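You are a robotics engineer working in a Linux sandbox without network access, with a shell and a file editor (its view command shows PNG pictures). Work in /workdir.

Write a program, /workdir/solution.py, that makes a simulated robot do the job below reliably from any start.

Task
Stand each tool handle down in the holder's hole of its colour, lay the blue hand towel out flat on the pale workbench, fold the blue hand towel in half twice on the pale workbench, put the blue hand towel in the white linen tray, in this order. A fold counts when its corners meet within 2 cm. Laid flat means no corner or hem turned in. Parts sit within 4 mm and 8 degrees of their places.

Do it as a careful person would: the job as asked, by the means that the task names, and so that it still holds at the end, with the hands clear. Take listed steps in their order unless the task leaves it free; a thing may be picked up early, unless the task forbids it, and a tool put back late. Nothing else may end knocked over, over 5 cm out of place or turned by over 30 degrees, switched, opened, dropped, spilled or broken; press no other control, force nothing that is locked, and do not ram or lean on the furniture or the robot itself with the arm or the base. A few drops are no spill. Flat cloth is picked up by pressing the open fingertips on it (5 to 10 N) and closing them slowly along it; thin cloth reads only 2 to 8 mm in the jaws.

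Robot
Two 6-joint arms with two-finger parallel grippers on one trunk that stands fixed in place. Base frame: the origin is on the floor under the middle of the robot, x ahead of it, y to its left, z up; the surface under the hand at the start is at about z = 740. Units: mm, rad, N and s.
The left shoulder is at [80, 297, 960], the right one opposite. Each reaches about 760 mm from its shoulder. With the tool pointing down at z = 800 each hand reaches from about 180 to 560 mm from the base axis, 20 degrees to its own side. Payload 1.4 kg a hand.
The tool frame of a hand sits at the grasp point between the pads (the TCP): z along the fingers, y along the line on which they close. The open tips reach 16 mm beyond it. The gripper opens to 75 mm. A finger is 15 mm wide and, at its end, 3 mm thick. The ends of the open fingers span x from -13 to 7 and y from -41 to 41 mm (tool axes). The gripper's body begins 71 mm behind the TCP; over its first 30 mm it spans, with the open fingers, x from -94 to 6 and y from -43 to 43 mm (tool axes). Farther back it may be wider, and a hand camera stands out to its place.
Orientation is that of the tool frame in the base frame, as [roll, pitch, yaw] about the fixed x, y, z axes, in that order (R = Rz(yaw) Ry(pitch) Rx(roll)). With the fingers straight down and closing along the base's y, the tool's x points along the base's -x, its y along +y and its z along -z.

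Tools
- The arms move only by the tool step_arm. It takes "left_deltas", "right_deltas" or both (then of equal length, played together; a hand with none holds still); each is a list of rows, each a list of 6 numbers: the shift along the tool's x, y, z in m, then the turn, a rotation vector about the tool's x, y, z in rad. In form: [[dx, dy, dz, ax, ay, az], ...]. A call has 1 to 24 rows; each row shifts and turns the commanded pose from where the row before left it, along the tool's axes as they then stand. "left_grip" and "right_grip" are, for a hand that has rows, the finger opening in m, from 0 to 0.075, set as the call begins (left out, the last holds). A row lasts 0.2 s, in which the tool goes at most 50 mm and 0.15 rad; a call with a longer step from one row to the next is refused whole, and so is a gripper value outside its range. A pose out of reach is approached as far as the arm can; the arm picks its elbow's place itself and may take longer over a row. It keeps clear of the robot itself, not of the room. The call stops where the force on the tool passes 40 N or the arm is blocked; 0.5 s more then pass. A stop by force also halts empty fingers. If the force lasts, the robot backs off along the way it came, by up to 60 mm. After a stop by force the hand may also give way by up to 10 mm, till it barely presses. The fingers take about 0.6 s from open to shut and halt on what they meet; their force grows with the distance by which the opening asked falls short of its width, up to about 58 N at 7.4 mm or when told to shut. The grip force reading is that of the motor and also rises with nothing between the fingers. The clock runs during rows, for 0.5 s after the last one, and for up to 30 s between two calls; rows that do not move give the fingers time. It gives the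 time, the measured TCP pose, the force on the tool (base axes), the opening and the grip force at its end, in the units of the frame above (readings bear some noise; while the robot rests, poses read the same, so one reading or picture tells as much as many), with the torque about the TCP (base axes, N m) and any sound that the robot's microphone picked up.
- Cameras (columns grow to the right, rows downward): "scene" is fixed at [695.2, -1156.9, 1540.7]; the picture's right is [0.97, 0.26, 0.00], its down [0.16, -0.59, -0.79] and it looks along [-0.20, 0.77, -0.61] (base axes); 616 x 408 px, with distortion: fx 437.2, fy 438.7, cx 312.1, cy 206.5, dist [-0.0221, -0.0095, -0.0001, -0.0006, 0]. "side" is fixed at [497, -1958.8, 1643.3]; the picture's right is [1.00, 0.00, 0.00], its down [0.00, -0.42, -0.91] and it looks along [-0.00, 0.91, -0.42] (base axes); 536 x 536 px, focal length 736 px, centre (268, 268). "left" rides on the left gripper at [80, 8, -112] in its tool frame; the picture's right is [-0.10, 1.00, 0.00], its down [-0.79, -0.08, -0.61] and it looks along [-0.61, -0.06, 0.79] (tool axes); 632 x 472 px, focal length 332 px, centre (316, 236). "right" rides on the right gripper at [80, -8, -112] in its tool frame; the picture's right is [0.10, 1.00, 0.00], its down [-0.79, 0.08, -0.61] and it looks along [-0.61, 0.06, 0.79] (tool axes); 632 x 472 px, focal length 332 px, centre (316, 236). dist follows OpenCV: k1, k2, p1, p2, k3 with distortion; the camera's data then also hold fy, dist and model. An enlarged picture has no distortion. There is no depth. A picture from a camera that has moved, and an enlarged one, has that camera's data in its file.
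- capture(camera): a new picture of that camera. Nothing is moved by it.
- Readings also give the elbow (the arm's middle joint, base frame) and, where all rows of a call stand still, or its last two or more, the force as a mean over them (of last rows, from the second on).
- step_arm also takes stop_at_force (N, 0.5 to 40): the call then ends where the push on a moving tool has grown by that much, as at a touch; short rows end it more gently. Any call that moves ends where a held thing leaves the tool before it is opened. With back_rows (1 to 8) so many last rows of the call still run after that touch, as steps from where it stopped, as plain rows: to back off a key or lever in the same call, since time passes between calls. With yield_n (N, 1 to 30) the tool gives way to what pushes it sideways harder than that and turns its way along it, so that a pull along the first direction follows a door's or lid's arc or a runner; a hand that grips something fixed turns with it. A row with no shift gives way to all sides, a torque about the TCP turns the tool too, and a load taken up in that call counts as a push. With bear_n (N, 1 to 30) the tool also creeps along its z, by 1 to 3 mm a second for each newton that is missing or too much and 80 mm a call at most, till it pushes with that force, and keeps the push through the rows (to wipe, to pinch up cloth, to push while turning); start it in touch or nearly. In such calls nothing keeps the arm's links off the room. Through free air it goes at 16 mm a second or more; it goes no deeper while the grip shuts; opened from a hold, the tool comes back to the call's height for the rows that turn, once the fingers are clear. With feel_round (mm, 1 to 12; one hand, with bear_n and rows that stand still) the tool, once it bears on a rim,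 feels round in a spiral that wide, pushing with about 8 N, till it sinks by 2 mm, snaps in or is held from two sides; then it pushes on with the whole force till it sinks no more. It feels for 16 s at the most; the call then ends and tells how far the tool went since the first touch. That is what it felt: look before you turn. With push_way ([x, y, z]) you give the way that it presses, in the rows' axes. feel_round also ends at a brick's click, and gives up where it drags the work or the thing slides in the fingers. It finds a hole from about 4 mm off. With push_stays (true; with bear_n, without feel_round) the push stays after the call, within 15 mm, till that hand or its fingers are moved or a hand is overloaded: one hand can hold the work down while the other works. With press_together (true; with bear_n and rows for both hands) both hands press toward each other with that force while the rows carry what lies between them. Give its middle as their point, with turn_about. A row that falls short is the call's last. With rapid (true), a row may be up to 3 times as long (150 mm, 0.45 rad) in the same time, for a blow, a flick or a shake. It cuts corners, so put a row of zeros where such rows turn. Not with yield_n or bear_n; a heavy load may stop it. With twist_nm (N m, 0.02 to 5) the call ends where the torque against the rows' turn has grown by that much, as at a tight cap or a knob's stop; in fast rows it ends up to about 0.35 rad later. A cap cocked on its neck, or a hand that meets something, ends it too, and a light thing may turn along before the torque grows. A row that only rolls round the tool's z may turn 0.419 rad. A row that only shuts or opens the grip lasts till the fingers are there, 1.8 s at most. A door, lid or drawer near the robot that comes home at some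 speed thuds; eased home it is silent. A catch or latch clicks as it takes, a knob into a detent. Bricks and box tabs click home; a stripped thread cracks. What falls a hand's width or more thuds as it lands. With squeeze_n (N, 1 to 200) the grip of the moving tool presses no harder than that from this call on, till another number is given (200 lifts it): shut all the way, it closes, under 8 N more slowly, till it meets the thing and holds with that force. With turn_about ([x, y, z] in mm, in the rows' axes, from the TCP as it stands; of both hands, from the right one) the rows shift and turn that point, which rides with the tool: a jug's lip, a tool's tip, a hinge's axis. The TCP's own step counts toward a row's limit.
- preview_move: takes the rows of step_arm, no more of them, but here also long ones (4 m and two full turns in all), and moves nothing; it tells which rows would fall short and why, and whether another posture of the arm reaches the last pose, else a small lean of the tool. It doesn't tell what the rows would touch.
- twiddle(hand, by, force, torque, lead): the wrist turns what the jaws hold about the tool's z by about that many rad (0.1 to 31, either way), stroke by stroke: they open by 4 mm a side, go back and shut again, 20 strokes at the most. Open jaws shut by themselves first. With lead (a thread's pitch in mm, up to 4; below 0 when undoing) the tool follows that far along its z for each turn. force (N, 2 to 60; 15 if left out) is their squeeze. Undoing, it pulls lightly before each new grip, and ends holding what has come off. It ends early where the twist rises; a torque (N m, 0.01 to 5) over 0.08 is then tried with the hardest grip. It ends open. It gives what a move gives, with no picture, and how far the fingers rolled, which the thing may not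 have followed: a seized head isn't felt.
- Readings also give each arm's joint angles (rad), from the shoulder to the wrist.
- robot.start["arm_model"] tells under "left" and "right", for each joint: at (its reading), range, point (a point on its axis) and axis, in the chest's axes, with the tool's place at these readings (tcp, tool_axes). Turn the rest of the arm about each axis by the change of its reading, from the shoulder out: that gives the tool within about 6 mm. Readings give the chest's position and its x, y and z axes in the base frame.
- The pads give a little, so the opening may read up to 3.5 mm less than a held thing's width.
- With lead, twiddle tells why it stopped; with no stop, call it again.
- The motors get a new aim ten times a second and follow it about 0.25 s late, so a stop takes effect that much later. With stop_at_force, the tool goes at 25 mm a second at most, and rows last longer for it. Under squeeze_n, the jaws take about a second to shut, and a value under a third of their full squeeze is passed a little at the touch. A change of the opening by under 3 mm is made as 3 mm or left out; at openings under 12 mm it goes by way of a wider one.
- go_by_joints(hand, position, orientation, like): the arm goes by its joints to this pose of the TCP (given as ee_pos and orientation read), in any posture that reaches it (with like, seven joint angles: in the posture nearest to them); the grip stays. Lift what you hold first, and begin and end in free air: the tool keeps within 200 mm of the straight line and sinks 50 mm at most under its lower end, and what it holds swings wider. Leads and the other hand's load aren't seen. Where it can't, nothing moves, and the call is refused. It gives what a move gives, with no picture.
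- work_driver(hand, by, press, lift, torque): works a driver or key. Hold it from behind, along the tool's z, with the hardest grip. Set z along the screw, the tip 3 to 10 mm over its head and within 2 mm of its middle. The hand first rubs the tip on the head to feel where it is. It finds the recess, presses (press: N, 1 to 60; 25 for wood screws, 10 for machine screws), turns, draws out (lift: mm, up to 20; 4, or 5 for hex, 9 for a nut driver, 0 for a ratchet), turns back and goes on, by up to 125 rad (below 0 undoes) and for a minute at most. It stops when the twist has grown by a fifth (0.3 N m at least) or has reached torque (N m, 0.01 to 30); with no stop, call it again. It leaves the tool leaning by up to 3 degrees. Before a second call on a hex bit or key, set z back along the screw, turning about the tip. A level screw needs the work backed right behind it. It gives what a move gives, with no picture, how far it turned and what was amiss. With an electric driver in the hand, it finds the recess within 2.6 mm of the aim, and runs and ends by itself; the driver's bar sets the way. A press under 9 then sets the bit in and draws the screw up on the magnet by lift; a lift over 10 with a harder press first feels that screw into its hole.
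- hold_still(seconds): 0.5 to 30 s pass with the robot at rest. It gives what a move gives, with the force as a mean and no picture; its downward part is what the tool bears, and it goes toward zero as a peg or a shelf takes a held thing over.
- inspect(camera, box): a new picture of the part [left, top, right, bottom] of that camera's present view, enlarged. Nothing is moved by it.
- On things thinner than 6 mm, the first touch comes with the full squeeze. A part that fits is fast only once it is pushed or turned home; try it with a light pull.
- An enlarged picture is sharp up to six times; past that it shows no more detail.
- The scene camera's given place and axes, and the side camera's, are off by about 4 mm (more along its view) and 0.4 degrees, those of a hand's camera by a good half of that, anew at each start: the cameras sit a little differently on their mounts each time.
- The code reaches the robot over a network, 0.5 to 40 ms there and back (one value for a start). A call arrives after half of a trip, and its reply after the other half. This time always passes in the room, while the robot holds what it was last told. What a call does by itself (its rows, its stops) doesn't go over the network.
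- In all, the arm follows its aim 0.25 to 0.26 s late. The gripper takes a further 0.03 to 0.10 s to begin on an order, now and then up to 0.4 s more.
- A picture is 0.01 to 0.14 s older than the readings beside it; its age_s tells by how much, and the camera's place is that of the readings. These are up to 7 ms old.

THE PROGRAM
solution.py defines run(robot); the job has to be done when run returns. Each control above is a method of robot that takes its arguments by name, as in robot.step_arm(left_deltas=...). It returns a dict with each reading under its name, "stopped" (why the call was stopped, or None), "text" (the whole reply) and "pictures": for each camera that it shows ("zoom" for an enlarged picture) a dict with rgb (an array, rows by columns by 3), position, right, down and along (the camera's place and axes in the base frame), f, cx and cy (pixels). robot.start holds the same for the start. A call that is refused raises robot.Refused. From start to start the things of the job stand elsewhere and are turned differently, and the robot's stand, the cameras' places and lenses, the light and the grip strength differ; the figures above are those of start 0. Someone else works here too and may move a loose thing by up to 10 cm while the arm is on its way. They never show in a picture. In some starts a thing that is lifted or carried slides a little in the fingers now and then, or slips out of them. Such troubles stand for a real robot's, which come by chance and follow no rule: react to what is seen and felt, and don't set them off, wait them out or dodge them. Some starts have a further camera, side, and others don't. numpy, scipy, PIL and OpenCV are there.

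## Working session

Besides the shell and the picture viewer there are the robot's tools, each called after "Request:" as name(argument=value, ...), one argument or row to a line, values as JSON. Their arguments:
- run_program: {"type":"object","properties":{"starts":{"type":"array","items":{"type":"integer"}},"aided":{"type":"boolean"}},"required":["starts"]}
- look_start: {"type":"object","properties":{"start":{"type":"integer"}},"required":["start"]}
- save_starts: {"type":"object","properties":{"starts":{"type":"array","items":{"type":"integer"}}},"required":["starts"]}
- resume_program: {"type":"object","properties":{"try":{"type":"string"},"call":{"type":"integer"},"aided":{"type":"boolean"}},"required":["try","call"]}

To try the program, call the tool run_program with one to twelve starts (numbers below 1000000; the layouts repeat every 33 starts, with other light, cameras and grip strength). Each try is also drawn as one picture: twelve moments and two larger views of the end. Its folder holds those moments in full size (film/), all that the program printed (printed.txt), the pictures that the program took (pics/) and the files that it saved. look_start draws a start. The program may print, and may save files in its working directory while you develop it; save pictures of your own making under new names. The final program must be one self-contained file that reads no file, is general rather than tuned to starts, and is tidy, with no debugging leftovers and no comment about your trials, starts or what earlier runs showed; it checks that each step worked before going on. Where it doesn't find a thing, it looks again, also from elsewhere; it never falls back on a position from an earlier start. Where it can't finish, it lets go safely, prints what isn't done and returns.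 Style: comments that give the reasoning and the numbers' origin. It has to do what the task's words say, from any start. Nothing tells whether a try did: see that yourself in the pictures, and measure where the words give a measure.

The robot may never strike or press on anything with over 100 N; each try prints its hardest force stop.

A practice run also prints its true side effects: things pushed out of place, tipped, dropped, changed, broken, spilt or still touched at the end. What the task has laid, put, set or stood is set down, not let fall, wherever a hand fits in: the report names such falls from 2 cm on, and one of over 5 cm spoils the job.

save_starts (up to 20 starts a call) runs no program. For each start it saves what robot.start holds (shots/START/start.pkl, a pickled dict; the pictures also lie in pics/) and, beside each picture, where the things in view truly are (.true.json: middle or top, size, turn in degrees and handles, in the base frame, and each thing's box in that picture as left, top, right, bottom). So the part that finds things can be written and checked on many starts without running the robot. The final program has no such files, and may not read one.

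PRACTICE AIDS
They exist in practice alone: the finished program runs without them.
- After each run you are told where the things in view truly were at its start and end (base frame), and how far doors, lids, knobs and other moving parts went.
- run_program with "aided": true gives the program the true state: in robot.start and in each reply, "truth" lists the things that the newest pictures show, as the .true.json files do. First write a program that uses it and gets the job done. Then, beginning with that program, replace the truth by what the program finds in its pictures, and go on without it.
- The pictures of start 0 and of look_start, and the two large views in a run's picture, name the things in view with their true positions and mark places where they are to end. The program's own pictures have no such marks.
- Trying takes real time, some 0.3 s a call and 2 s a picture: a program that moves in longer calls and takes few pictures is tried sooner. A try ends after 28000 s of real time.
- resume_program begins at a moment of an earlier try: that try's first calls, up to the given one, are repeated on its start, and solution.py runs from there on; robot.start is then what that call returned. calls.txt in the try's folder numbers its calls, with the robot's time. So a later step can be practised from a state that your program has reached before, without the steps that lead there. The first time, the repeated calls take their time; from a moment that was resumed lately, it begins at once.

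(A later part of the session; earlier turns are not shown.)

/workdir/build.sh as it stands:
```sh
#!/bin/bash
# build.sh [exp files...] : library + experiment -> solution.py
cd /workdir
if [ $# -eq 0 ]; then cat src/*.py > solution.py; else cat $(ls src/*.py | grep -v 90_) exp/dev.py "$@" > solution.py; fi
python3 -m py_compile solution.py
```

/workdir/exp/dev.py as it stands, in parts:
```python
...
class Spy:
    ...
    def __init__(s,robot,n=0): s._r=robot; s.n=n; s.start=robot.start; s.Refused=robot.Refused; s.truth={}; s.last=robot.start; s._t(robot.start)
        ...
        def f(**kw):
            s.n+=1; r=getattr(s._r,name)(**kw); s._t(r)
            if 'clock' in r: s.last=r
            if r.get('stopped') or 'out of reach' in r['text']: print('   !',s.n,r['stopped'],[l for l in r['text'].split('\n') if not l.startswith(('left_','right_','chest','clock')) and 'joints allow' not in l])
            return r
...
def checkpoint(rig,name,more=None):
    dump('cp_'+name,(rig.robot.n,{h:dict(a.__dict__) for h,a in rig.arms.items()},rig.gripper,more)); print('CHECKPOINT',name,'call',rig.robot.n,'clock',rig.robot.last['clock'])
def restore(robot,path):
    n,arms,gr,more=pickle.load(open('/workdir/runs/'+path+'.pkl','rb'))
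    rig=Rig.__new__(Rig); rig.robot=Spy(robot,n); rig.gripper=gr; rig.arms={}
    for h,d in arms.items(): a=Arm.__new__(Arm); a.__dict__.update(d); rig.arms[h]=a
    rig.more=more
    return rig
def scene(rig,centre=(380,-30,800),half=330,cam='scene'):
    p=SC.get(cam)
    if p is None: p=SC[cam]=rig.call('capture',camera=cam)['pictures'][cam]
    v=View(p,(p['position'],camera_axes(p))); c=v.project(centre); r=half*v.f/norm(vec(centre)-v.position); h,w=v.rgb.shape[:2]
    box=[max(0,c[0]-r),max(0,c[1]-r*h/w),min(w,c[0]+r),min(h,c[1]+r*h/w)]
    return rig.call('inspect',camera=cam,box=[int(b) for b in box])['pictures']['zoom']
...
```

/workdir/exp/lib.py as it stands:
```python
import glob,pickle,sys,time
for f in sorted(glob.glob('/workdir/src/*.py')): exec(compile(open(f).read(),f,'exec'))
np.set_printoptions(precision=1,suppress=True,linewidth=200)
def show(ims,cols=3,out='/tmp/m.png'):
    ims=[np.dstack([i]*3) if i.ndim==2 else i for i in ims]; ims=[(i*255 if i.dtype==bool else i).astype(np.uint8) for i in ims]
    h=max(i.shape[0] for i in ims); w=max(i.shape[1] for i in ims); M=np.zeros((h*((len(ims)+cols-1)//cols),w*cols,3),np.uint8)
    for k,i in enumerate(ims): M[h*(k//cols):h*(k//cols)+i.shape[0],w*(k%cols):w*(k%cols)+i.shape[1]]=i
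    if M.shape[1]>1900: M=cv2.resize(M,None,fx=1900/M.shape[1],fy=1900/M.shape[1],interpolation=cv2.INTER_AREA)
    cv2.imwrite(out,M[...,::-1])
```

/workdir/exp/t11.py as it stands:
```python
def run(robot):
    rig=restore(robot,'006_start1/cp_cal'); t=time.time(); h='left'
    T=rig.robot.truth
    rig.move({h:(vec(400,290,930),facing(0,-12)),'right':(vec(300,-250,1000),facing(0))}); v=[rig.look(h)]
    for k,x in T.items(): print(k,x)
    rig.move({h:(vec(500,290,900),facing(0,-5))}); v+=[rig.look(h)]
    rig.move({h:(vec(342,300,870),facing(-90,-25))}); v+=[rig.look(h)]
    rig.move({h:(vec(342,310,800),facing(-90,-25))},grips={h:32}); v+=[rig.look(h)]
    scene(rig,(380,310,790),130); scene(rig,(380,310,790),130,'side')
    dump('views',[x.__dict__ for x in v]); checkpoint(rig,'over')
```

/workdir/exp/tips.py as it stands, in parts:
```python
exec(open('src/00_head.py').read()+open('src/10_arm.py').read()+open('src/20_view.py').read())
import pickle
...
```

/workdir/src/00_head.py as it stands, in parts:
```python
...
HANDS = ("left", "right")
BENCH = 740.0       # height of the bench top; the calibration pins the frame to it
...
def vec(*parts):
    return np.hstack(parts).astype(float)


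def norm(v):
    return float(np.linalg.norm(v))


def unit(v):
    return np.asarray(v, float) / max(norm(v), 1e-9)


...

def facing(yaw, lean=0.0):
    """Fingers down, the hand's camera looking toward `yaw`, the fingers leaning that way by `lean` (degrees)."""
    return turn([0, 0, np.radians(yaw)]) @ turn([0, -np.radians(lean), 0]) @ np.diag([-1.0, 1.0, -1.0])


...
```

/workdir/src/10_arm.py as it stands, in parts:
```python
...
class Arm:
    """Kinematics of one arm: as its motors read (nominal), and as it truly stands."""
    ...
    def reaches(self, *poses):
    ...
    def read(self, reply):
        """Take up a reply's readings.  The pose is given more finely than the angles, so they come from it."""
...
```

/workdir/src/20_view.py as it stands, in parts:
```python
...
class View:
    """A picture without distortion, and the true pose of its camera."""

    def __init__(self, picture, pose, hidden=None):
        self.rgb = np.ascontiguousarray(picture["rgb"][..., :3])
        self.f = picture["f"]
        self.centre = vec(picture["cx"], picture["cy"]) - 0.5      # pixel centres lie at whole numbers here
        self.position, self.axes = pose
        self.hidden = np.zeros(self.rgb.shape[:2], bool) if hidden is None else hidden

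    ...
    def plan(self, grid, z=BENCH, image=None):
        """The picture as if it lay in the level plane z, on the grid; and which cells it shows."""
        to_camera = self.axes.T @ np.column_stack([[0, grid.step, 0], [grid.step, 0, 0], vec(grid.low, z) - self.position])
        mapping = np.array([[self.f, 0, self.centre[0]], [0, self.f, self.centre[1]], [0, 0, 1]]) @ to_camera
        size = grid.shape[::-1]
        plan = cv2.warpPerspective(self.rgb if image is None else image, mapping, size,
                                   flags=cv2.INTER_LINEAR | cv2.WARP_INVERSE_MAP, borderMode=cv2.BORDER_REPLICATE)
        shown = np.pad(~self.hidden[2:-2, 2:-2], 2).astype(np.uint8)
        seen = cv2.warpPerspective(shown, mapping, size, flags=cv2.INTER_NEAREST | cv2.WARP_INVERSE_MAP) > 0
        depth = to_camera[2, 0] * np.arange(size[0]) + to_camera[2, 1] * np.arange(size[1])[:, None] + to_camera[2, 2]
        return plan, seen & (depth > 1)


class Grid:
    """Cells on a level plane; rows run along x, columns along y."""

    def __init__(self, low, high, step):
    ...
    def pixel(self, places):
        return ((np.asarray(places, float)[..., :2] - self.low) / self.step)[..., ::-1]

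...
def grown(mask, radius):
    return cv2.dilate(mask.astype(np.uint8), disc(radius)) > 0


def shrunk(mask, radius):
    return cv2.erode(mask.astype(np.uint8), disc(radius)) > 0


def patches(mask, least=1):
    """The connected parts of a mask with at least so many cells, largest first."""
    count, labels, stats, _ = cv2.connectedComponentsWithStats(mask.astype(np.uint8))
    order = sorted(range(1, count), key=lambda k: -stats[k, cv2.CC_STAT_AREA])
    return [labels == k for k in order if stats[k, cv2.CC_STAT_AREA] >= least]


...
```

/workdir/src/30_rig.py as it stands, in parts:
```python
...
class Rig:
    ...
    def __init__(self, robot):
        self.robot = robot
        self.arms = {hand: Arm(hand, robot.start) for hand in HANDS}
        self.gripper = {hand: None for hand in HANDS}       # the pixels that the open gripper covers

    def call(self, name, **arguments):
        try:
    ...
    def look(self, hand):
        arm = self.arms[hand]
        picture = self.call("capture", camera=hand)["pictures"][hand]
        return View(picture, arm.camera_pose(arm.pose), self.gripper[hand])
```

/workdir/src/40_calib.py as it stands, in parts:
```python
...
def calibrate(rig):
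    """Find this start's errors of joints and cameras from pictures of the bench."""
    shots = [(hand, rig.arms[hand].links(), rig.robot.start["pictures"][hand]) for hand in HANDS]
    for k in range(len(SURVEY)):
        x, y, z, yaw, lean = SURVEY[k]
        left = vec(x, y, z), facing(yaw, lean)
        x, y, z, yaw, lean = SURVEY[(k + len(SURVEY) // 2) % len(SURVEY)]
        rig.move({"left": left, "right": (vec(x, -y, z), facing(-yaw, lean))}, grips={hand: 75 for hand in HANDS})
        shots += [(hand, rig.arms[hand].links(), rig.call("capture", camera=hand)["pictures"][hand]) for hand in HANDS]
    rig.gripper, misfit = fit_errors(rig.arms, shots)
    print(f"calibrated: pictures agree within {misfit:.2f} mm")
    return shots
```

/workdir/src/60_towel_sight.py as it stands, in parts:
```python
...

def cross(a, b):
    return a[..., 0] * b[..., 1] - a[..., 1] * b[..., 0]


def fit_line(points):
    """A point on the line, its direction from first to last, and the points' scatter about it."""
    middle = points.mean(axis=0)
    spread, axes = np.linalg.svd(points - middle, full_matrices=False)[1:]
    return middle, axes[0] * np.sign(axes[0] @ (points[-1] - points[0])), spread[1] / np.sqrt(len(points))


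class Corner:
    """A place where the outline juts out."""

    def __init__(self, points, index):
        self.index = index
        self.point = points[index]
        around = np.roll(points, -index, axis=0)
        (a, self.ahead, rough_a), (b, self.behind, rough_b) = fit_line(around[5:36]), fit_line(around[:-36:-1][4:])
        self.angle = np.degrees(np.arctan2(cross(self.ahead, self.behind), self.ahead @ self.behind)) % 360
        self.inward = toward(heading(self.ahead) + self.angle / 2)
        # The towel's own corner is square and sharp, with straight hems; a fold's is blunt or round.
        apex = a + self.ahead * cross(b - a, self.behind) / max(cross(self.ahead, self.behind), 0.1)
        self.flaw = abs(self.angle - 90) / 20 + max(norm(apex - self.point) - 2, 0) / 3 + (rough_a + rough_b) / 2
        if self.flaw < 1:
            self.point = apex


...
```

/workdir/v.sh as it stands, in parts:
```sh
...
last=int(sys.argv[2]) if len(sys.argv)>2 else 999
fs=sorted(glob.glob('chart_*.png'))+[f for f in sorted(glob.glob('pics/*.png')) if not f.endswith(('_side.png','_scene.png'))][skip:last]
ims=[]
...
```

View /tmp/m.png

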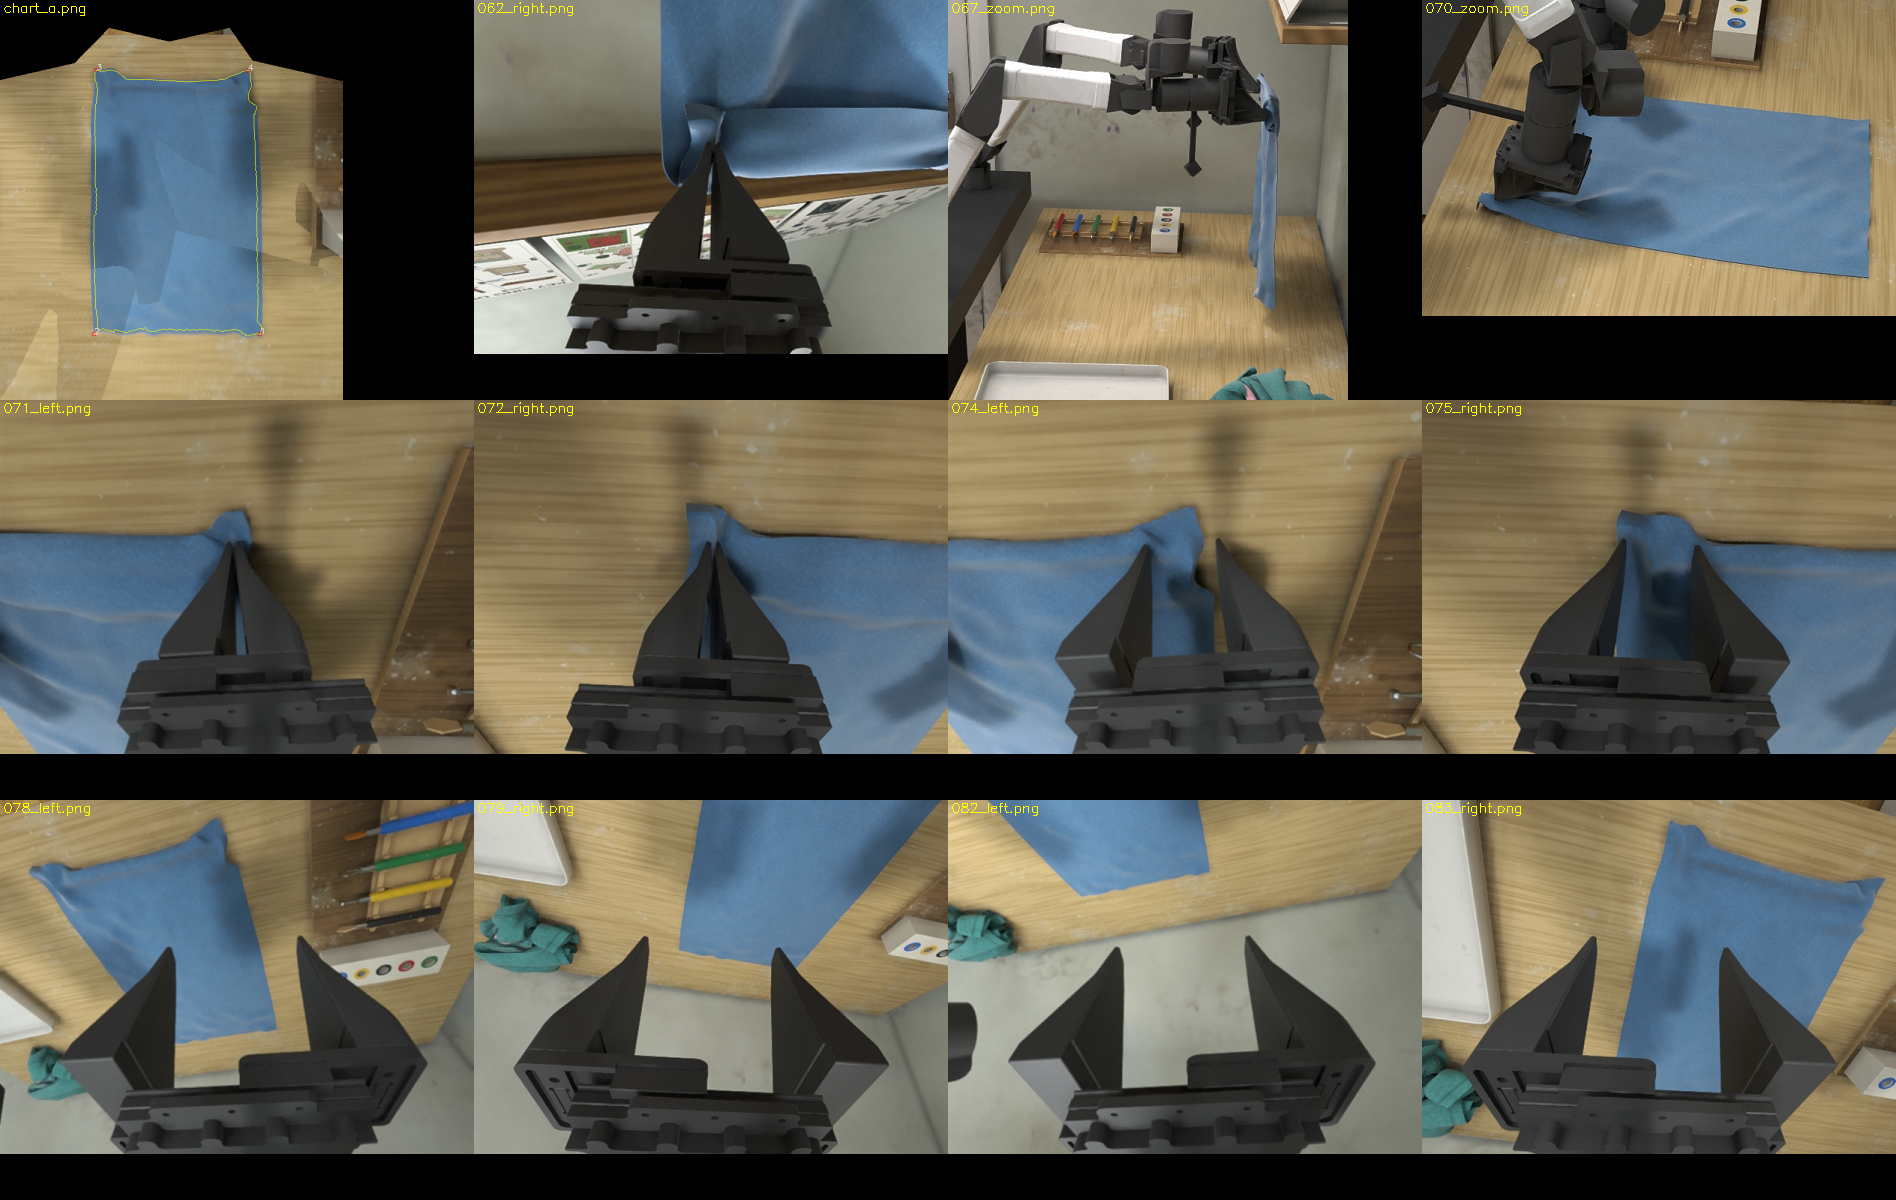

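```bash
cd /workdir; cat > /tmp/r.py <<'E'
exec(open('exp/lib.py').read())
d=pickle.load(open('shots/1/start.pkl','rb')); a=Arm('left',d); print(np.round(a.limits,2))
def rng(f,vals): 
    ok=[v for v in vals if a.reaches(f(v))]
    return (min(ok),max(ok)) if ok else None
for z in (770,830,900,960):
  print('z',z,'min/max lean facing0',[(x,rng(lambda l:(vec(x,290,z),facing(0,l)),range(-60,95,5))) for x in (250,300,350,400,450,500,560)])
for y in (200,260,360):
  for z in (770,850):
    print('y',y,'z',z,'lean facing-90',[(x,rng(lambda l:(vec(x,y,z),facing(-90,l)),range(-60,65,5))) for x in (250,300,350,400,440,485,520)])
for y in (165,290,415):
  for z in (820,900):
    print('y',y,'z',z,'lean facing0',[(x,rng(lambda l:(vec(x,y,z),facing(0,l)),range(-60,100,5))) for x in (420,470,512,562,650)])
E
python3 /tmp/r.py
```

```text
[[-2.6  3. ]
 [-1.5  2.1]
 [ 0.   3. ]
 [-1.5  1.5]
 [ 0.   3.1]
 [-2.1  2.1]]
z 770 min/max lean facing0 [(250, (-55, 25)), (300, (-45, 40)), (350, (-35, 50)), (400, (-30, 60)), (450, (-20, 65)), (500, (-10, 70)), (560, (5, 75))]
z 830 min/max lean facing0 [(250, (-50, 35)), (300, (-40, 45)), (350, (-30, 55)), (400, (-20, 70)), (450, (-15, 70)), (500, (-5, 75)), (560, (10, 80))]
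z 900 min/max lean facing0 [(250, (-35, 55)), (300, (-25, 60)), (350, (-20, 65)), (400, (-15, 75)), (450, (-5, 80)), (500, (0, 85)), (560, (15, 90))]
z 960 min/max lean facing0 [(250, (-15, 65)), (300, (-10, 75)), (350, (-10, 75)), (400, (-5, 85)), (450, (0, 90)), (500, (10, 90)), (560, (20, 90))]
y 200 z 770 lean facing-90 [(250, (-60, 60)), (300, (-60, 60)), (350, (-60, 60)), (400, (-55, 60)), (440, (-50, 60)), (485, (-40, 60)), (520, (-30, 60))]
y 200 z 850 lean facing-90 [(250, (-60, 60)), (300, (-55, 60)), (350, (-50, 60)), (400, (-45, 60)), (440, (-40, 60)), (485, (-30, 60)), (520, (-15, 60))]
y 260 z 770 lean facing-90 [(250, (-60, 45)), (300, (-60, 50)), (350, (-60, 55)), (400, (-60, 55)), (440, (-60, 60)), (485, (-50, 60)), (520, (-45, 60))]
y 260 z 850 lean facing-90 [(250, (-60, 45)), (300, (-60, 50)), (350, (-60, 55)), (400, (-60, 55)), (440, (-55, 60)), (485, (-45, 60)), (520, (-35, 60))]
y 360 z 770 lean facing-90 [(250, (-60, 20)), (300, (-60, 25)), (350, (-60, 30)), (400, (-60, 35)), (440, (-60, 35)), (485, (-60, 40)), (520, (-60, 45))]
y 360 z 850 lean facing-90 [(250, (-60, 20)), (300, (-60, 25)), (350, (-60, 30)), (400, (-60, 35)), (440, (-60, 35)), (485, (-60, 40)), (520, (-60, 35))]
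y 165 z 820 lean facing0 [(420, (-15, 70)), (470, (-10, 75)), (512, (0, 80)), (562, (10, 85)), (650, (30, 90))]
y 165 z 900 lean facing0 [(420, (-10, 80)), (470, (0, 85)), (512, (5, 85)), (562, (20, 90)), (650, (35, 95))]
y 290 z 820 lean facing0 [(420, (-20, 70)), (470, (-10, 70)), (512, (-5, 75)), (562, (10, 80)), (650, (30, 90))]
y 290 z 900 lean facing0 [(420, (-10, 80)), (470, (-5, 80)), (512, (5, 85)), (562, (15, 90)), (650, (35, 95))]
y 415 z 820 lean facing0 [(420, (-20, 70)), (470, (-10, 75)), (512, (0, 80)), (562, (10, 80)), (650, (30, 90))]
y 415 z 900 lean facing0 [(420, (-10, 80)), (470, (0, 85)), (512, (5, 85)), (562, (15, 90)), (650, (35, 95))]
```

```bash
cd /workdir; sed -i 's/vec(400,290,930),facing(0,-12)/vec(400,290,930),facing(0,-5)/; s/vec(500,290,900),facing(0,-5)/vec(520,290,880),facing(0,8)/' exp/t11.py; ./build.sh exp/t11.py
cat > w.sh <<'E'
#!/bin/bash
# w.sh cols pattern [scale]: montage of newest run's new pictures (skips the replayed ones)
d=$(ls -d /workdir/runs/* | tail -1); cd $d; rm -f /tmp/m.png
python3 - "$@" <<'P'
import sys,glob,cv2,numpy as np,re
cols=int(sys.argv[1]); pat=sys.argv[2] if len(sys.argv)>2 else '.'; sl=sys.argv[3] if len(sys.argv)>3 else ':'
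fs=[f for f in sorted(glob.glob('*.png'))+sorted(glob.glob('pics/*.png')) if re.search(pat,f) and 'film' not in f]
fs=eval('fs['+sl+']'); W=min(632,1896//cols); H=W*472//632; ims=[]
for f in fs:
    im=cv2.imread(f); s=min(W/im.shape[1],H/im.shape[0]); im=cv2.resize(im,None,fx=s,fy=s,interpolation=cv2.INTER_AREA)
    c=np.zeros((H,W,3),np.uint8); c[:im.shape[0],:im.shape[1]]=im[:H,:W]; cv2.putText(c,f.split('/')[-1],(3,12),0,.45,(0,255,255)); ims.append(c)
while len(ims)%cols: ims.append(np.zeros_like(ims[0]))
cv2.imwrite('/tmp/m.png',np.vstack([np.hstack(ims[i:i+cols]) for i in range(0,len(ims),cols)])); print(len(fs),'pictures')
P
E
chmod +x w.sh
```

```text
(no output)
```

Request:
resume_program(
  try="006_start1",
  call=25,
  aided=true,
)

```text
start 1: the program ran to its end; ended at 40 s after 12 calls; force stops 0; side effects: none; picture: runs/018_start1/film.png
truly, at the start (base frame, mm): clay tool holder middle [512.0, 290.0, 771.0], turned -90.0 degrees; red round brush middle [252.0, 295.0, 767.0], turned 135.0 degrees; blue flat brush middle [297.0, 296.0, 767.0], turned 135.0 degrees; green loop tool middle [342.0, 293.0, 767.0], turned 134.0 degrees; yellow ball tool middle [387.0, 295.0, 767.0], turned 139.0 degrees; black paddle tool middle [432.0, 294.0, 767.0], turned 137.0 degrees; blue hand towel middle [371.0, -108.0, 757.0], its own corners [[438.0, -85.0, 741.0], [466.0, -171.0, 789.0], [339.0, -223.0, 741.0], [176.0, -31.0, 734.0]], 35% lying open; pale workbench top [532.0, -100.0, 740.0], turned -90.0 degrees; kit tray top [396.0, -505.0, 744.0], turned -87.0 degrees; tool rest middle [342.0, 324.0, 757.0], turned -90.0 degrees; tool board middle [387.0, 290.0, 744.0], turned -90.0 degrees
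truly, at the end (base frame, mm): clay tool holder middle [512.0, 290.0, 771.0], turned -90.0 degrees; red round brush middle [252.0, 295.0, 767.0], turned 135.0 degrees; blue flat brush middle [297.0, 296.0, 767.0], turned 135.0 degrees; green loop tool middle [342.0, 293.0, 767.0], turned 134.0 degrees; yellow ball tool middle [387.0, 295.0, 767.0], turned 139.0 degrees; black paddle tool middle [432.0, 294.0, 767.0], turned 137.0 degrees; blue hand towel middle [371.0, -108.0, 757.0], its own corners [[438.0, -85.0, 741.0], [466.0, -171.0, 789.0], [339.0, -223.0, 741.0], [176.0, -31.0, 734.0]], 35% lying open; pale workbench top [532.0, -100.0, 740.0], turned -90.0 degrees; kit tray top [396.0, -505.0, 744.0], turned -87.0 degrees; tool rest middle [342.0, 324.0, 757.0], turned -90.0 degrees; tool board middle [387.0, 290.0, 744.0], turned -90.0 degrees; white linen tray middle [396.0, -505.0, 755.0], turned -87.0 degrees
clay tool holder {'name': 'clay tool holder', 'centre': [512.0, 290.0, 771.0], 'size': [190.0, 60.0, 45.0], 'yaw': -90.0, 'tilt': 0, 'foot_top_z': [749.0, 794.0]}
red round brush {'name': 'red round brush', 'centre': [252.0, 295.0, 767.0], 'size': [13.0, 13.0, 150.0], 'yaw': 135.0, 'tilt': 90, 'foot_top_z': [761.0, 774.0]}
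blue flat brush {'name': 'blue flat brush', 'centre': [297.0, 296.0, 767.0], 'size': [14.0, 13.0, 148.0], 'yaw': 135.0, 'tilt': 90, 'foot_top_z': [760.0, 774.0]}
blue hand towel {'name': 'blue hand towel', 'centre': [371.0, -108.0, 757.0], 'corners': [[300.0, -219.0, 742.0], [472.0, -165.0, 777.0], [481.0, -45.0, 742.0], [176.0, -31.0, 734.0]], 'top_z': 802.0, 'own_corners': [[438.0, -85.0, 741.0], [466.0, -171.0, 789.0], [339.0, -223.0, 741.0], [176.0, -31.0, 734.0]], 'lies_open': 0.35}
pale workbench {'name': 'pale workbench', 'top': [532.0, -100.0, 740.0], 'size': [1190.0, 690.0], 'yaw': -90.0}
kit tray {'name': 'kit tray', 'top': [396.0, -505.0, 744.0], 'size': [219.0, 314.0], 'yaw': -87.0}
tool rest {'name': 'tool rest', 'centre': [342.0, 324.0, 757.0], 'size': [108.0, 220.0, 17.0], 'yaw': -90.0, 'tilt': 0, 'foot_top_z': [749.0, 766.0]}
tool board {'name': 'tool board', 'centre': [387.0, 290.0, 744.0], 'size': [210.0, 330.0, 9.0], 'yaw': -90.0, 'tilt': 0, 'foot_top_z': [740.0, 749.0]}
white linen tray {'name': 'white linen tray', 'centre': [396.0, -505.0, 755.0], 'size': [225.0, 320.0, 30.0], 'yaw': -87.0, 'tilt': 0, 'foot_top_z': [740.0, 770.0]}
green loop tool {'name': 'green loop tool', 'centre': [342.0, 293.0, 767.0], 'size': [19.0, 13.0, 154.0], 'yaw': 134.0, 'tilt': 90, 'foot_top_z': [758.0, 776.0]}
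yellow ball tool {'name': 'yellow ball tool', 'centre': [387.0, 295.0, 767.0], 'size': [13.0, 13.0, 150.0], 'yaw': 139.0, 'tilt': 90, 'foot_top_z': [761.0, 774.0]}
black paddle tool {'name': 'black paddle tool', 'centre': [432.0, 294.0, 767.0], 'size': [13.0, 13.0, 152.0], 'yaw': 137.0, 'tilt': 90, 'foot_top_z': [761.0, 774.0]}
CHECKPOINT over call 37 clock 39.9
```

```bash
cd /workdir; ./w.sh 3 'left|zoom' -6:
```

```text
6 pictures
```

View /tmp/m.png

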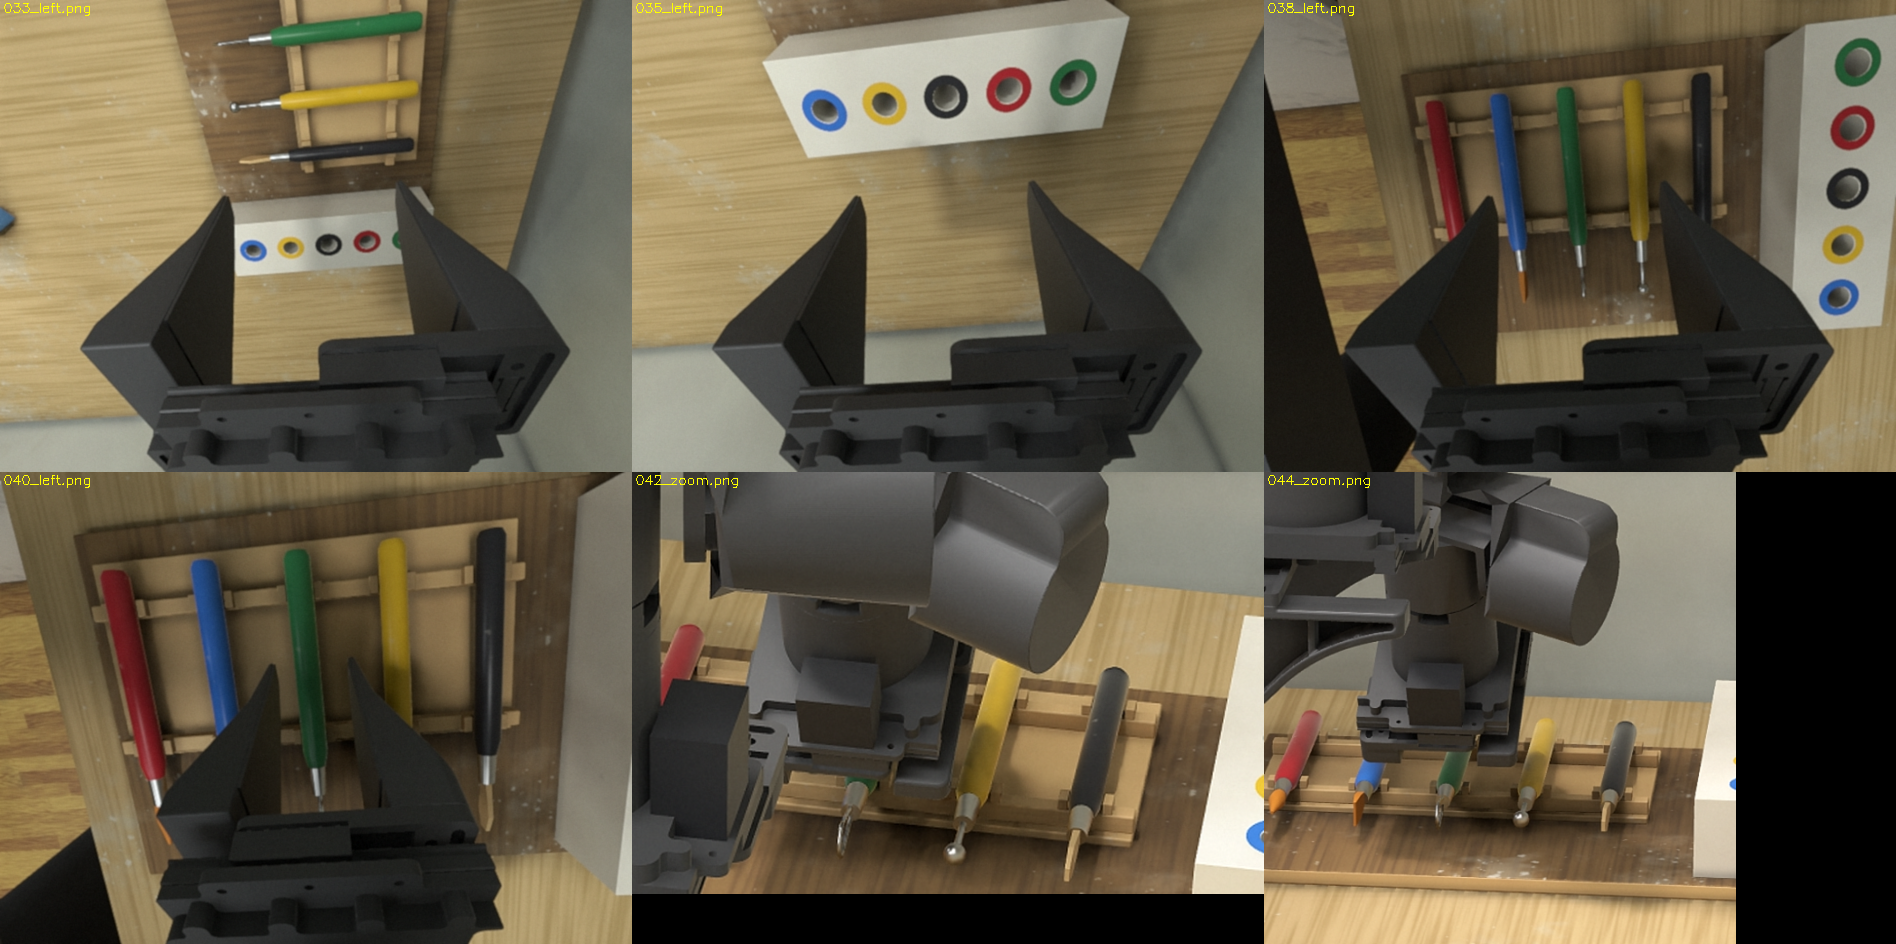

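```bash
cd /workdir; cat > src/50_tool_sight.py <<'E'


# ---------------------------------------------------------------- seeing the tools and their holder

COLOURS = ("green", "red", "black", "yellow", "blue")


def painted(rgb):
    """A mask for each colour of handle and ring, by ratios that shadows don't change."""
    red, green, blue = np.moveaxis(cv2.GaussianBlur(rgb, (3, 3), 0).astype(np.float32) + 4, -1, 0)
    return {"red": (red > 2.1 * green) & (blue > 0.75 * green),
            "green": (green > 1.35 * red) & (green > 1.2 * blue),
            "blue": (blue > 1.9 * red) & (blue > 1.4 * green),
            "yellow": (green > 2.3 * blue) & (green > 0.68 * red) & (red > green),
            "black": (np.maximum(red, green) < 85) & (red < 1.14 * blue) & (blue < 1.35 * red) & (green < 1.2 * red)}
E
cat > /tmp/c.py <<'E'
exec(open('exp/lib.py').read())
ims=[]
col={'red':(255,0,0),'green':(0,255,0),'blue':(0,0,255),'yellow':(255,255,0),'black':(255,0,255)}
for s in range(0,33):
    d=pickle.load(open(f'shots/{s}/start.pkl','rb')); rgb=d['pictures']['left']['rgb'][:300,100:560,:3].copy()
    o=(rgb*0.6).astype(np.uint8)
    for k,m in painted(rgb).items(): o[m]=col[k]
    ims.append(o)
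show(ims,6)
E
python3 /tmp/c.py
```

```text
(no output)
```

View /tmp/m.png

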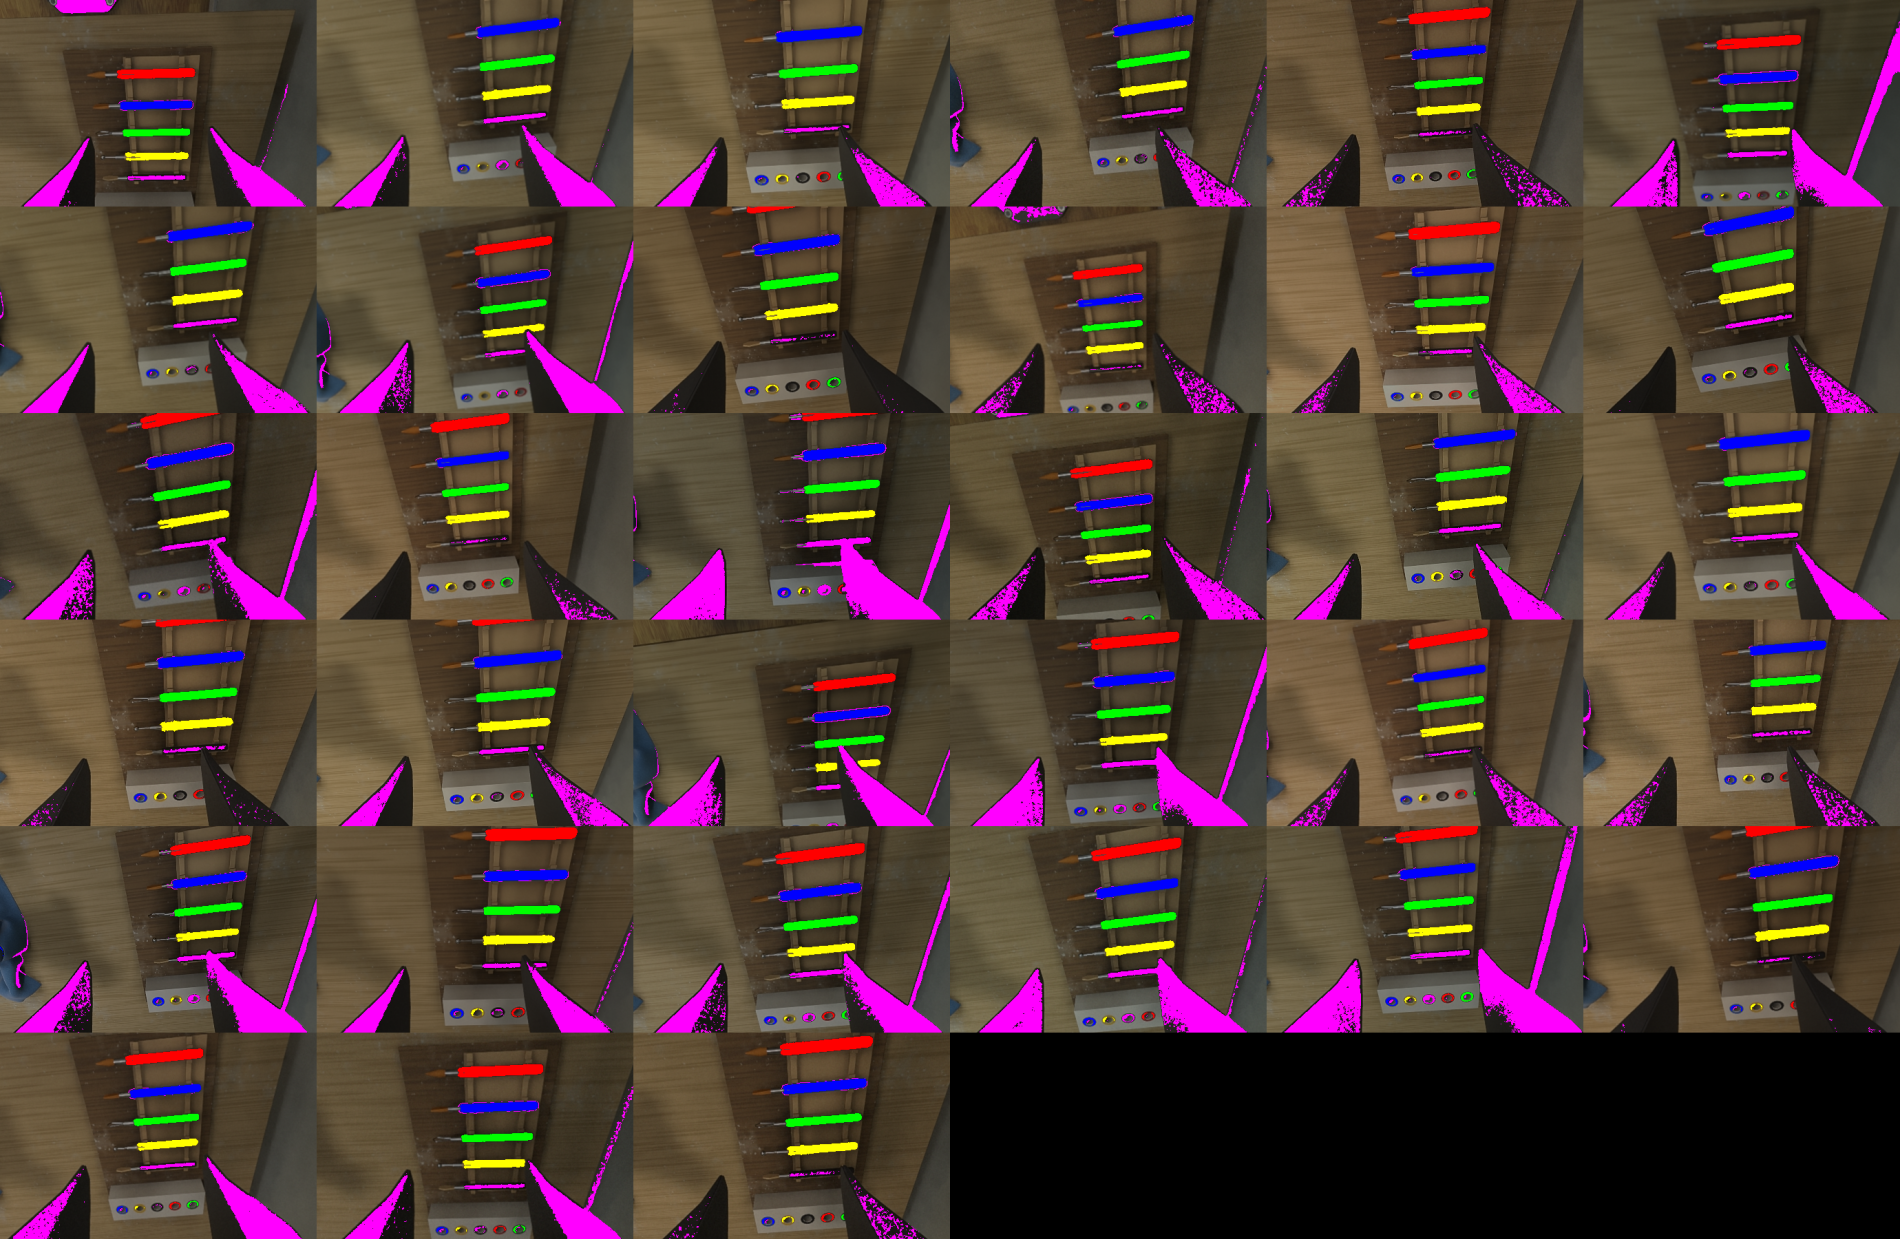

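```bash
cd /workdir; cat > /tmp/c.py <<'E'
exec(open('exp/lib.py').read())
np.set_printoptions(precision=2)
out=[]
for s in range(0,33):
    d=pickle.load(open(f'shots/{s}/start.pkl','rb')); rgb=d['pictures']['left']['rgb'][...,:3]
    g=rgb[400:465,200:450].reshape(-1,3).astype(float).mean(0)
    m=painted(rgb); cs={}
    for k in ('green','yellow','blue'):
        p=patches(m[k])[0]; r,c=np.nonzero(p); cs[k]=vec(c.mean(),r.mean()); cs[k+'c']=np.median(rgb[shrunk(p,1)],0)
    b=cs['yellow']+0.87*(cs['yellow']-cs['green']); 
    roi=rgb[int(b[1])-8:int(b[1])+9,int(b[0])-25:int(b[0])+15].reshape(-1,3).astype(float); blk=roi[np.argsort(roi[:,0])[:120]].mean(0)
    wood=np.median(rgb[60:160,60:180].reshape(-1,3),0)
    gain=g.mean()/g
    f=lambda c:np.log((c*gain+4)[[0,2]]/(c*gain+4)[1])
    out.append(np.r_[g,np.log(g[[0,2]]/g[1]),f(wood),wood[1],f(blk),blk[1],f(cs['yellowc']),f(cs['greenc']),f(cs['bluec'])])
out=np.array(out); print('g3 cast2 wood2 G blk2 G yel2 grn2 blu2'); 
for f in (np.min,np.median,np.max,np.std): print(f(out,0))
E
python3 /tmp/c.py
```

```text
g3 cast2 wood2 G blk2 G yel2 grn2 blu2
[ 35.37  36.28  34.29  -0.07  -0.08  -0.06  -0.35 102.     0.04  -0.33  18.93   0.17  -1.28  -0.81  -0.51  -0.69   0.54]
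[ 47.96  47.93  46.84   0.02  -0.04   0.14  -0.31 134.     0.08  -0.07  29.31   0.2   -1.23  -0.76  -0.47  -0.66   0.57]
[ 63.54  59.53  55.94   0.08   0.06   0.16  -0.04 181.     0.22  -0.04  49.66   0.23  -1.15  -0.68  -0.44  -0.58   0.6 ]
[ 7.02  6.    5.35  0.05  0.04  0.04  0.06 15.01  0.03  0.05  5.87  0.01  0.03  0.03  0.02  0.02  0.01]
```

```bash
cd /workdir; python3 - <<'P'
import re
p='src/20_view.py'; s=open(p).read()
s=s.replace('''    def __init__(self, picture, pose, hidden=None):
        self.rgb = np.ascontiguousarray(picture["rgb"][..., :3])
''','''    def __init__(self, picture, pose, hidden=None, gains=1.0):
        self.rgb = np.clip(picture["rgb"][..., :3] * gains, 0, 255).astype(np.uint8)
''')
s=s.replace('''        return plan, seen & (depth > 1)
''','''        return plan, seen & (depth > 1)

    def plan_mask(self, grid, z, mask):
        plan, seen = self.plan(grid, z, mask.astype(np.uint8) * 255)
        return (plan > 127) & seen
''')
open(p,'w').write(s)
p='src/30_rig.py'; s=open(p).read()
s=s.replace('''the open gripper covers
''','''the open gripper covers
        self.gains = {hand: 1.0 for hand in HANDS}          # these take out each camera's colour cast
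''')
s=s.replace("self.gripper[hand])","self.gripper[hand], self.gains[hand])")
open(p,'w').write(s)
p='src/40_calib.py'; s=open(p).read()
s=s.replace('''    print(f"calibrated''','''    for hand in HANDS:      # the gripper's body is a neutral grey; it is made to read 48
        body = [picture["rgb"][-70:-5, 200:450, :3] for seen_by, _, picture in shots if seen_by == hand]
        rig.gains[hand] = 48 / np.mean(body, axis=(0, 1, 2))
    print(f"calibrated''')
open(p,'w').write(s)
p='exp/dev.py'; s=open(p).read()
s=s.replace("rig.gripper,more))","rig.gripper,(more,rig.gains,'v2')))")
s=s.replace('''    rig.more=more
''','''    if isinstance(more,tuple) and more[-1]=='v2': more,rig.gains,_=more
    else: rig.gains={h:48/np.mean(pickle.load(open('/workdir/shots/%s/start.pkl'%path.split('start')[1].split('/')[0],'rb'))['pictures'][h]['rgb'][-70:-5,200:450,:3],axis=(0,1)) for h in HANDS}
    rig.more=more
''')
open(p,'w').write(s)
P
cat > src/50_tool_sight.py <<'E'


# ---------------------------------------------------------------- seeing the tools and their holder

COLOURS = ("green", "red", "black", "yellow", "blue")
# Sizes measured in pictures.
HANDLE_LENGTH, HANDLE_RADIUS = 105.0, 6.5
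ON_REST = BENCH + 27.0          # a tool's axis as it lies in the notches of the rest
HOLDER_TOP = BENCH + 54.0
HOLE_RADIUS, RING_RADIUS, HOLE_PITCH = 7.7, 13.0, 36.0


def channels(rgb):
    return np.moveaxis(cv2.GaussianBlur(rgb, (3, 3), 0).astype(np.float32) + 4, -1, 0)


def painted(rgb, colour):
    """Where a picture has a handle's or ring's colour, by ratios that shadows don't change."""
    red, green, blue = channels(rgb)
    return {"red": (red > 2.0 * green) & (blue > 0.75 * green),
            "green": (green > 1.35 * red) & (green > 1.2 * blue),
            "blue": (blue > 1.9 * red) & (blue > 1.4 * green),
            "yellow": (green > 2.1 * blue) & (green > 0.7 * red) & (red > green),
            "black": (green < 85) & (red < 1.3 * blue) & (blue < 1.3 * red) & (green < 1.2 * red)}[colour]


def whitish(rgb):
    red, green, blue = channels(rgb)
    return (green > 85) & (red < 1.25 * blue) & (blue < 1.2 * red)


def annulus(inner, outer, step):
    """A kernel that takes the mean over a ring."""
    reach = int(outer / step) + 1
    radii = step * np.hypot(*np.mgrid[-reach:reach + 1, -reach:reach + 1])
    kernel = ((radii >= inner) & (radii <= outer)).astype(np.float32)
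    return kernel / kernel.sum()


def ring_scores(view, colour, grid, z=HOLDER_TOP):
    """How well each place suits as the middle of a ring of that colour on white: 1 at best."""
    paint, white = (view.plan_mask(grid, z, mask).astype(np.float32)
                    for mask in (painted(view.rgb, colour), whitish(view.rgb)))
    return (cv2.filter2D(paint - white, -1, annulus(HOLE_RADIUS + 0.5, RING_RADIUS, grid.step))
            + cv2.filter2D(white - paint, -1, annulus(RING_RADIUS, RING_RADIUS + 5, grid.step))) / 2


def find_ring(view, colour):
    """The middle of the empty hole of that colour, or None."""
    grid = Grid(view.position[:2] - 350, view.position[:2] + 350, 2.0)
    for _ in range(2):      # coarsely over the whole view, then finely
        scores = ring_scores(view, colour, grid)
        place = grid.place(cv2.minMaxLoc(scores)[3])
        grid = Grid(place - 25, place + 25, 0.4)
    return place if scores.max() > 0.55 else None


def handle_ends(view, colour, z=ON_REST):
    """Each handle of that colour in full view, as its butt and its neck would lie at the height z."""
    grid = Grid(view.position[:2] - 330, view.position[:2] + 330, 0.7)
    seen = view.plan(grid, z)[1]
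    mask = view.plan_mask(grid, z, painted(view.rgb, colour))
    mask = grown(shrunk(shrunk(grown(mask, 2), 2), 4), 4)       # fill highlights, drop thin shadows
    found = []
    for patch in patches(mask, 1200):
        points = grid.place(np.argwhere(patch)[:, ::-1])
        middle, way, scatter = fit_line(points)
        along = (points - middle) @ way
        first, last = np.percentile(along, [0.5, 99.5])
        ends = middle + np.outer([first - 0.5, last + 0.5], way)
        beyond = np.rint(grid.pixel(ends + np.outer([-4, 4], way))).astype(int)
        beyond = np.clip(beyond[:, ::-1], 0, np.array(grid.shape) - 1)
        if not (0.8 < (last - first) / HANDLE_LENGTH < 1.25 and 2.3 < scatter < 7 and seen[tuple(beyond.T)].all()):
            continue
        # Seen at a slant, the rim of a round end covers more than its middle does.
        slant = np.abs((ends - view.position[:2]) @ way) / (view.position[2] - z)
        ends += np.outer([1, -1] * slant * 0.7 * HANDLE_RADIUS, way)
        # The handle tapers toward the neck.
        stout = [np.count_nonzero(abs(along - at) < 5) for at in (first + 8, last - 8)]
        found.append(np.column_stack([ends if stout[0] > stout[1] else ends[::-1], [z, z]]))
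    return found


def meeting(origins, points):
    """The place nearest to the rays from the origins through the points, and by how much they miss it."""
    across = [np.eye(3) - np.outer(unit(p - o), unit(p - o)) for o, p in zip(origins, points)]
    place = np.linalg.lstsq(sum(across), sum(a @ o for a, o in zip(across, origins)), rcond=None)[0]
    return place, max(norm(a @ (place - o)) for a, o in zip(across, origins))
E
python3 - <<'P'
p='/workdir/src/60_towel_sight.py'; s=open(p).read()
i=s.index('def cross('); j=s.index('class Corner')
blk=s[i:j]; s=s[:i]+s[j:]
s=s.replace("np.moveaxis(cv2.GaussianBlur(rgb, (3, 3), 0).astype(np.float32) + 4, -1, 0)","channels(rgb)")
open(p,'w').write(s)
p='/workdir/src/00_head.py'; s=open(p).read()
s=s.replace('def facing(',blk+'def facing('); open(p,'w').write(s)
P
cat >> exp/lib.py <<'E'
def load_views(path,gains=1):
    out=[]
    for d in pickle.load(open(path,'rb')):
        v=View.__new__(View); v.__dict__.update(d); v.rgb=np.clip(v.rgb*gains,0,255).astype(np.uint8); out.append(v)
    return out
E
cat > /tmp/c.py <<'E'
exec(open('exp/lib.py').read())
vs=load_views('runs/018_start1/views.pkl'); g=48/vs[0].rgb[-70:-5,200:450].mean((0,1)); vs=load_views('runs/018_start1/views.pkl',g)
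for c in COLOURS:
    t=time.time(); print(c,[find_ring(v,c) for v in vs],time.time()-t)
for c in COLOURS:
    t=time.time(); E=[handle_ends(v,c) for v in vs]; print(c,[[np.r_[e[0,:2],e[1,:2],norm(e[0]-e[1])] for e in x] for x in E],round(time.time()-t,2))
    k=[i for i,x in enumerate(E) if x]
    if len(k)>1: print('     ',[meeting([vs[i].position for i in k],[E[i][0][j] for i in k]) for j in (0,1)])
G=Grid((215,190),(560,400),0.25)
show([vs[2].plan(G,764)[0][:,::1].transpose(1,0,2)],1)
E
python3 /tmp/c.py
```

```text
green [None, array([510.2, 365.6]), array([510.2, 364.2]), None] 0.13082051277160645
red [array([511. , 330.3]), array([510.2, 329.2]), array([509.8, 327.8]), None] 0.11737871170043945
black [array([511.8, 294.3]), array([510.6, 293.2]), array([509.8, 291.8]), None] 0.12233471870422363
yellow [array([512.2, 257.9]), array([510.6, 256.8]), array([510.2, 255.4]), None] 0.13784360885620117
blue [array([511.8, 221.5]), array([510.2, 220.4]), array([509.8, 219. ]), None] 0.1356792449951172
green [[array([340. , 265.7, 339.6, 372.8, 107.1])], [], [array([338.3, 264.9, 338.2, 371.1, 106.2])], [array([338.6, 371.6, 338.9, 265. , 106.6])]] 0.19
      [(array([ 347. ,  311.2, 1003.7]), 22.76663743273499), (array([344.6, 333.4, 931.3]), 9.992902281107558)]
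red [[], [], [], []] 0.18
black [[array([431. , 267.1, 430.6, 372.1, 105. ])], [], [], []] 0.14
yellow [[array([385.4, 267.1, 385. , 373.5, 106.4])], [], [array([383.6, 265. , 383.8, 371.8, 106.7])], []] 0.18
      [(array([381.5, 269.4, 785.9]), 0.3914811655259324), (array([380.3, 366.6, 792.8]), 0.18757209966501526)]
blue [[], [], [array([292.9, 265. , 292.7, 371.1, 106.1])], []] 0.18
```

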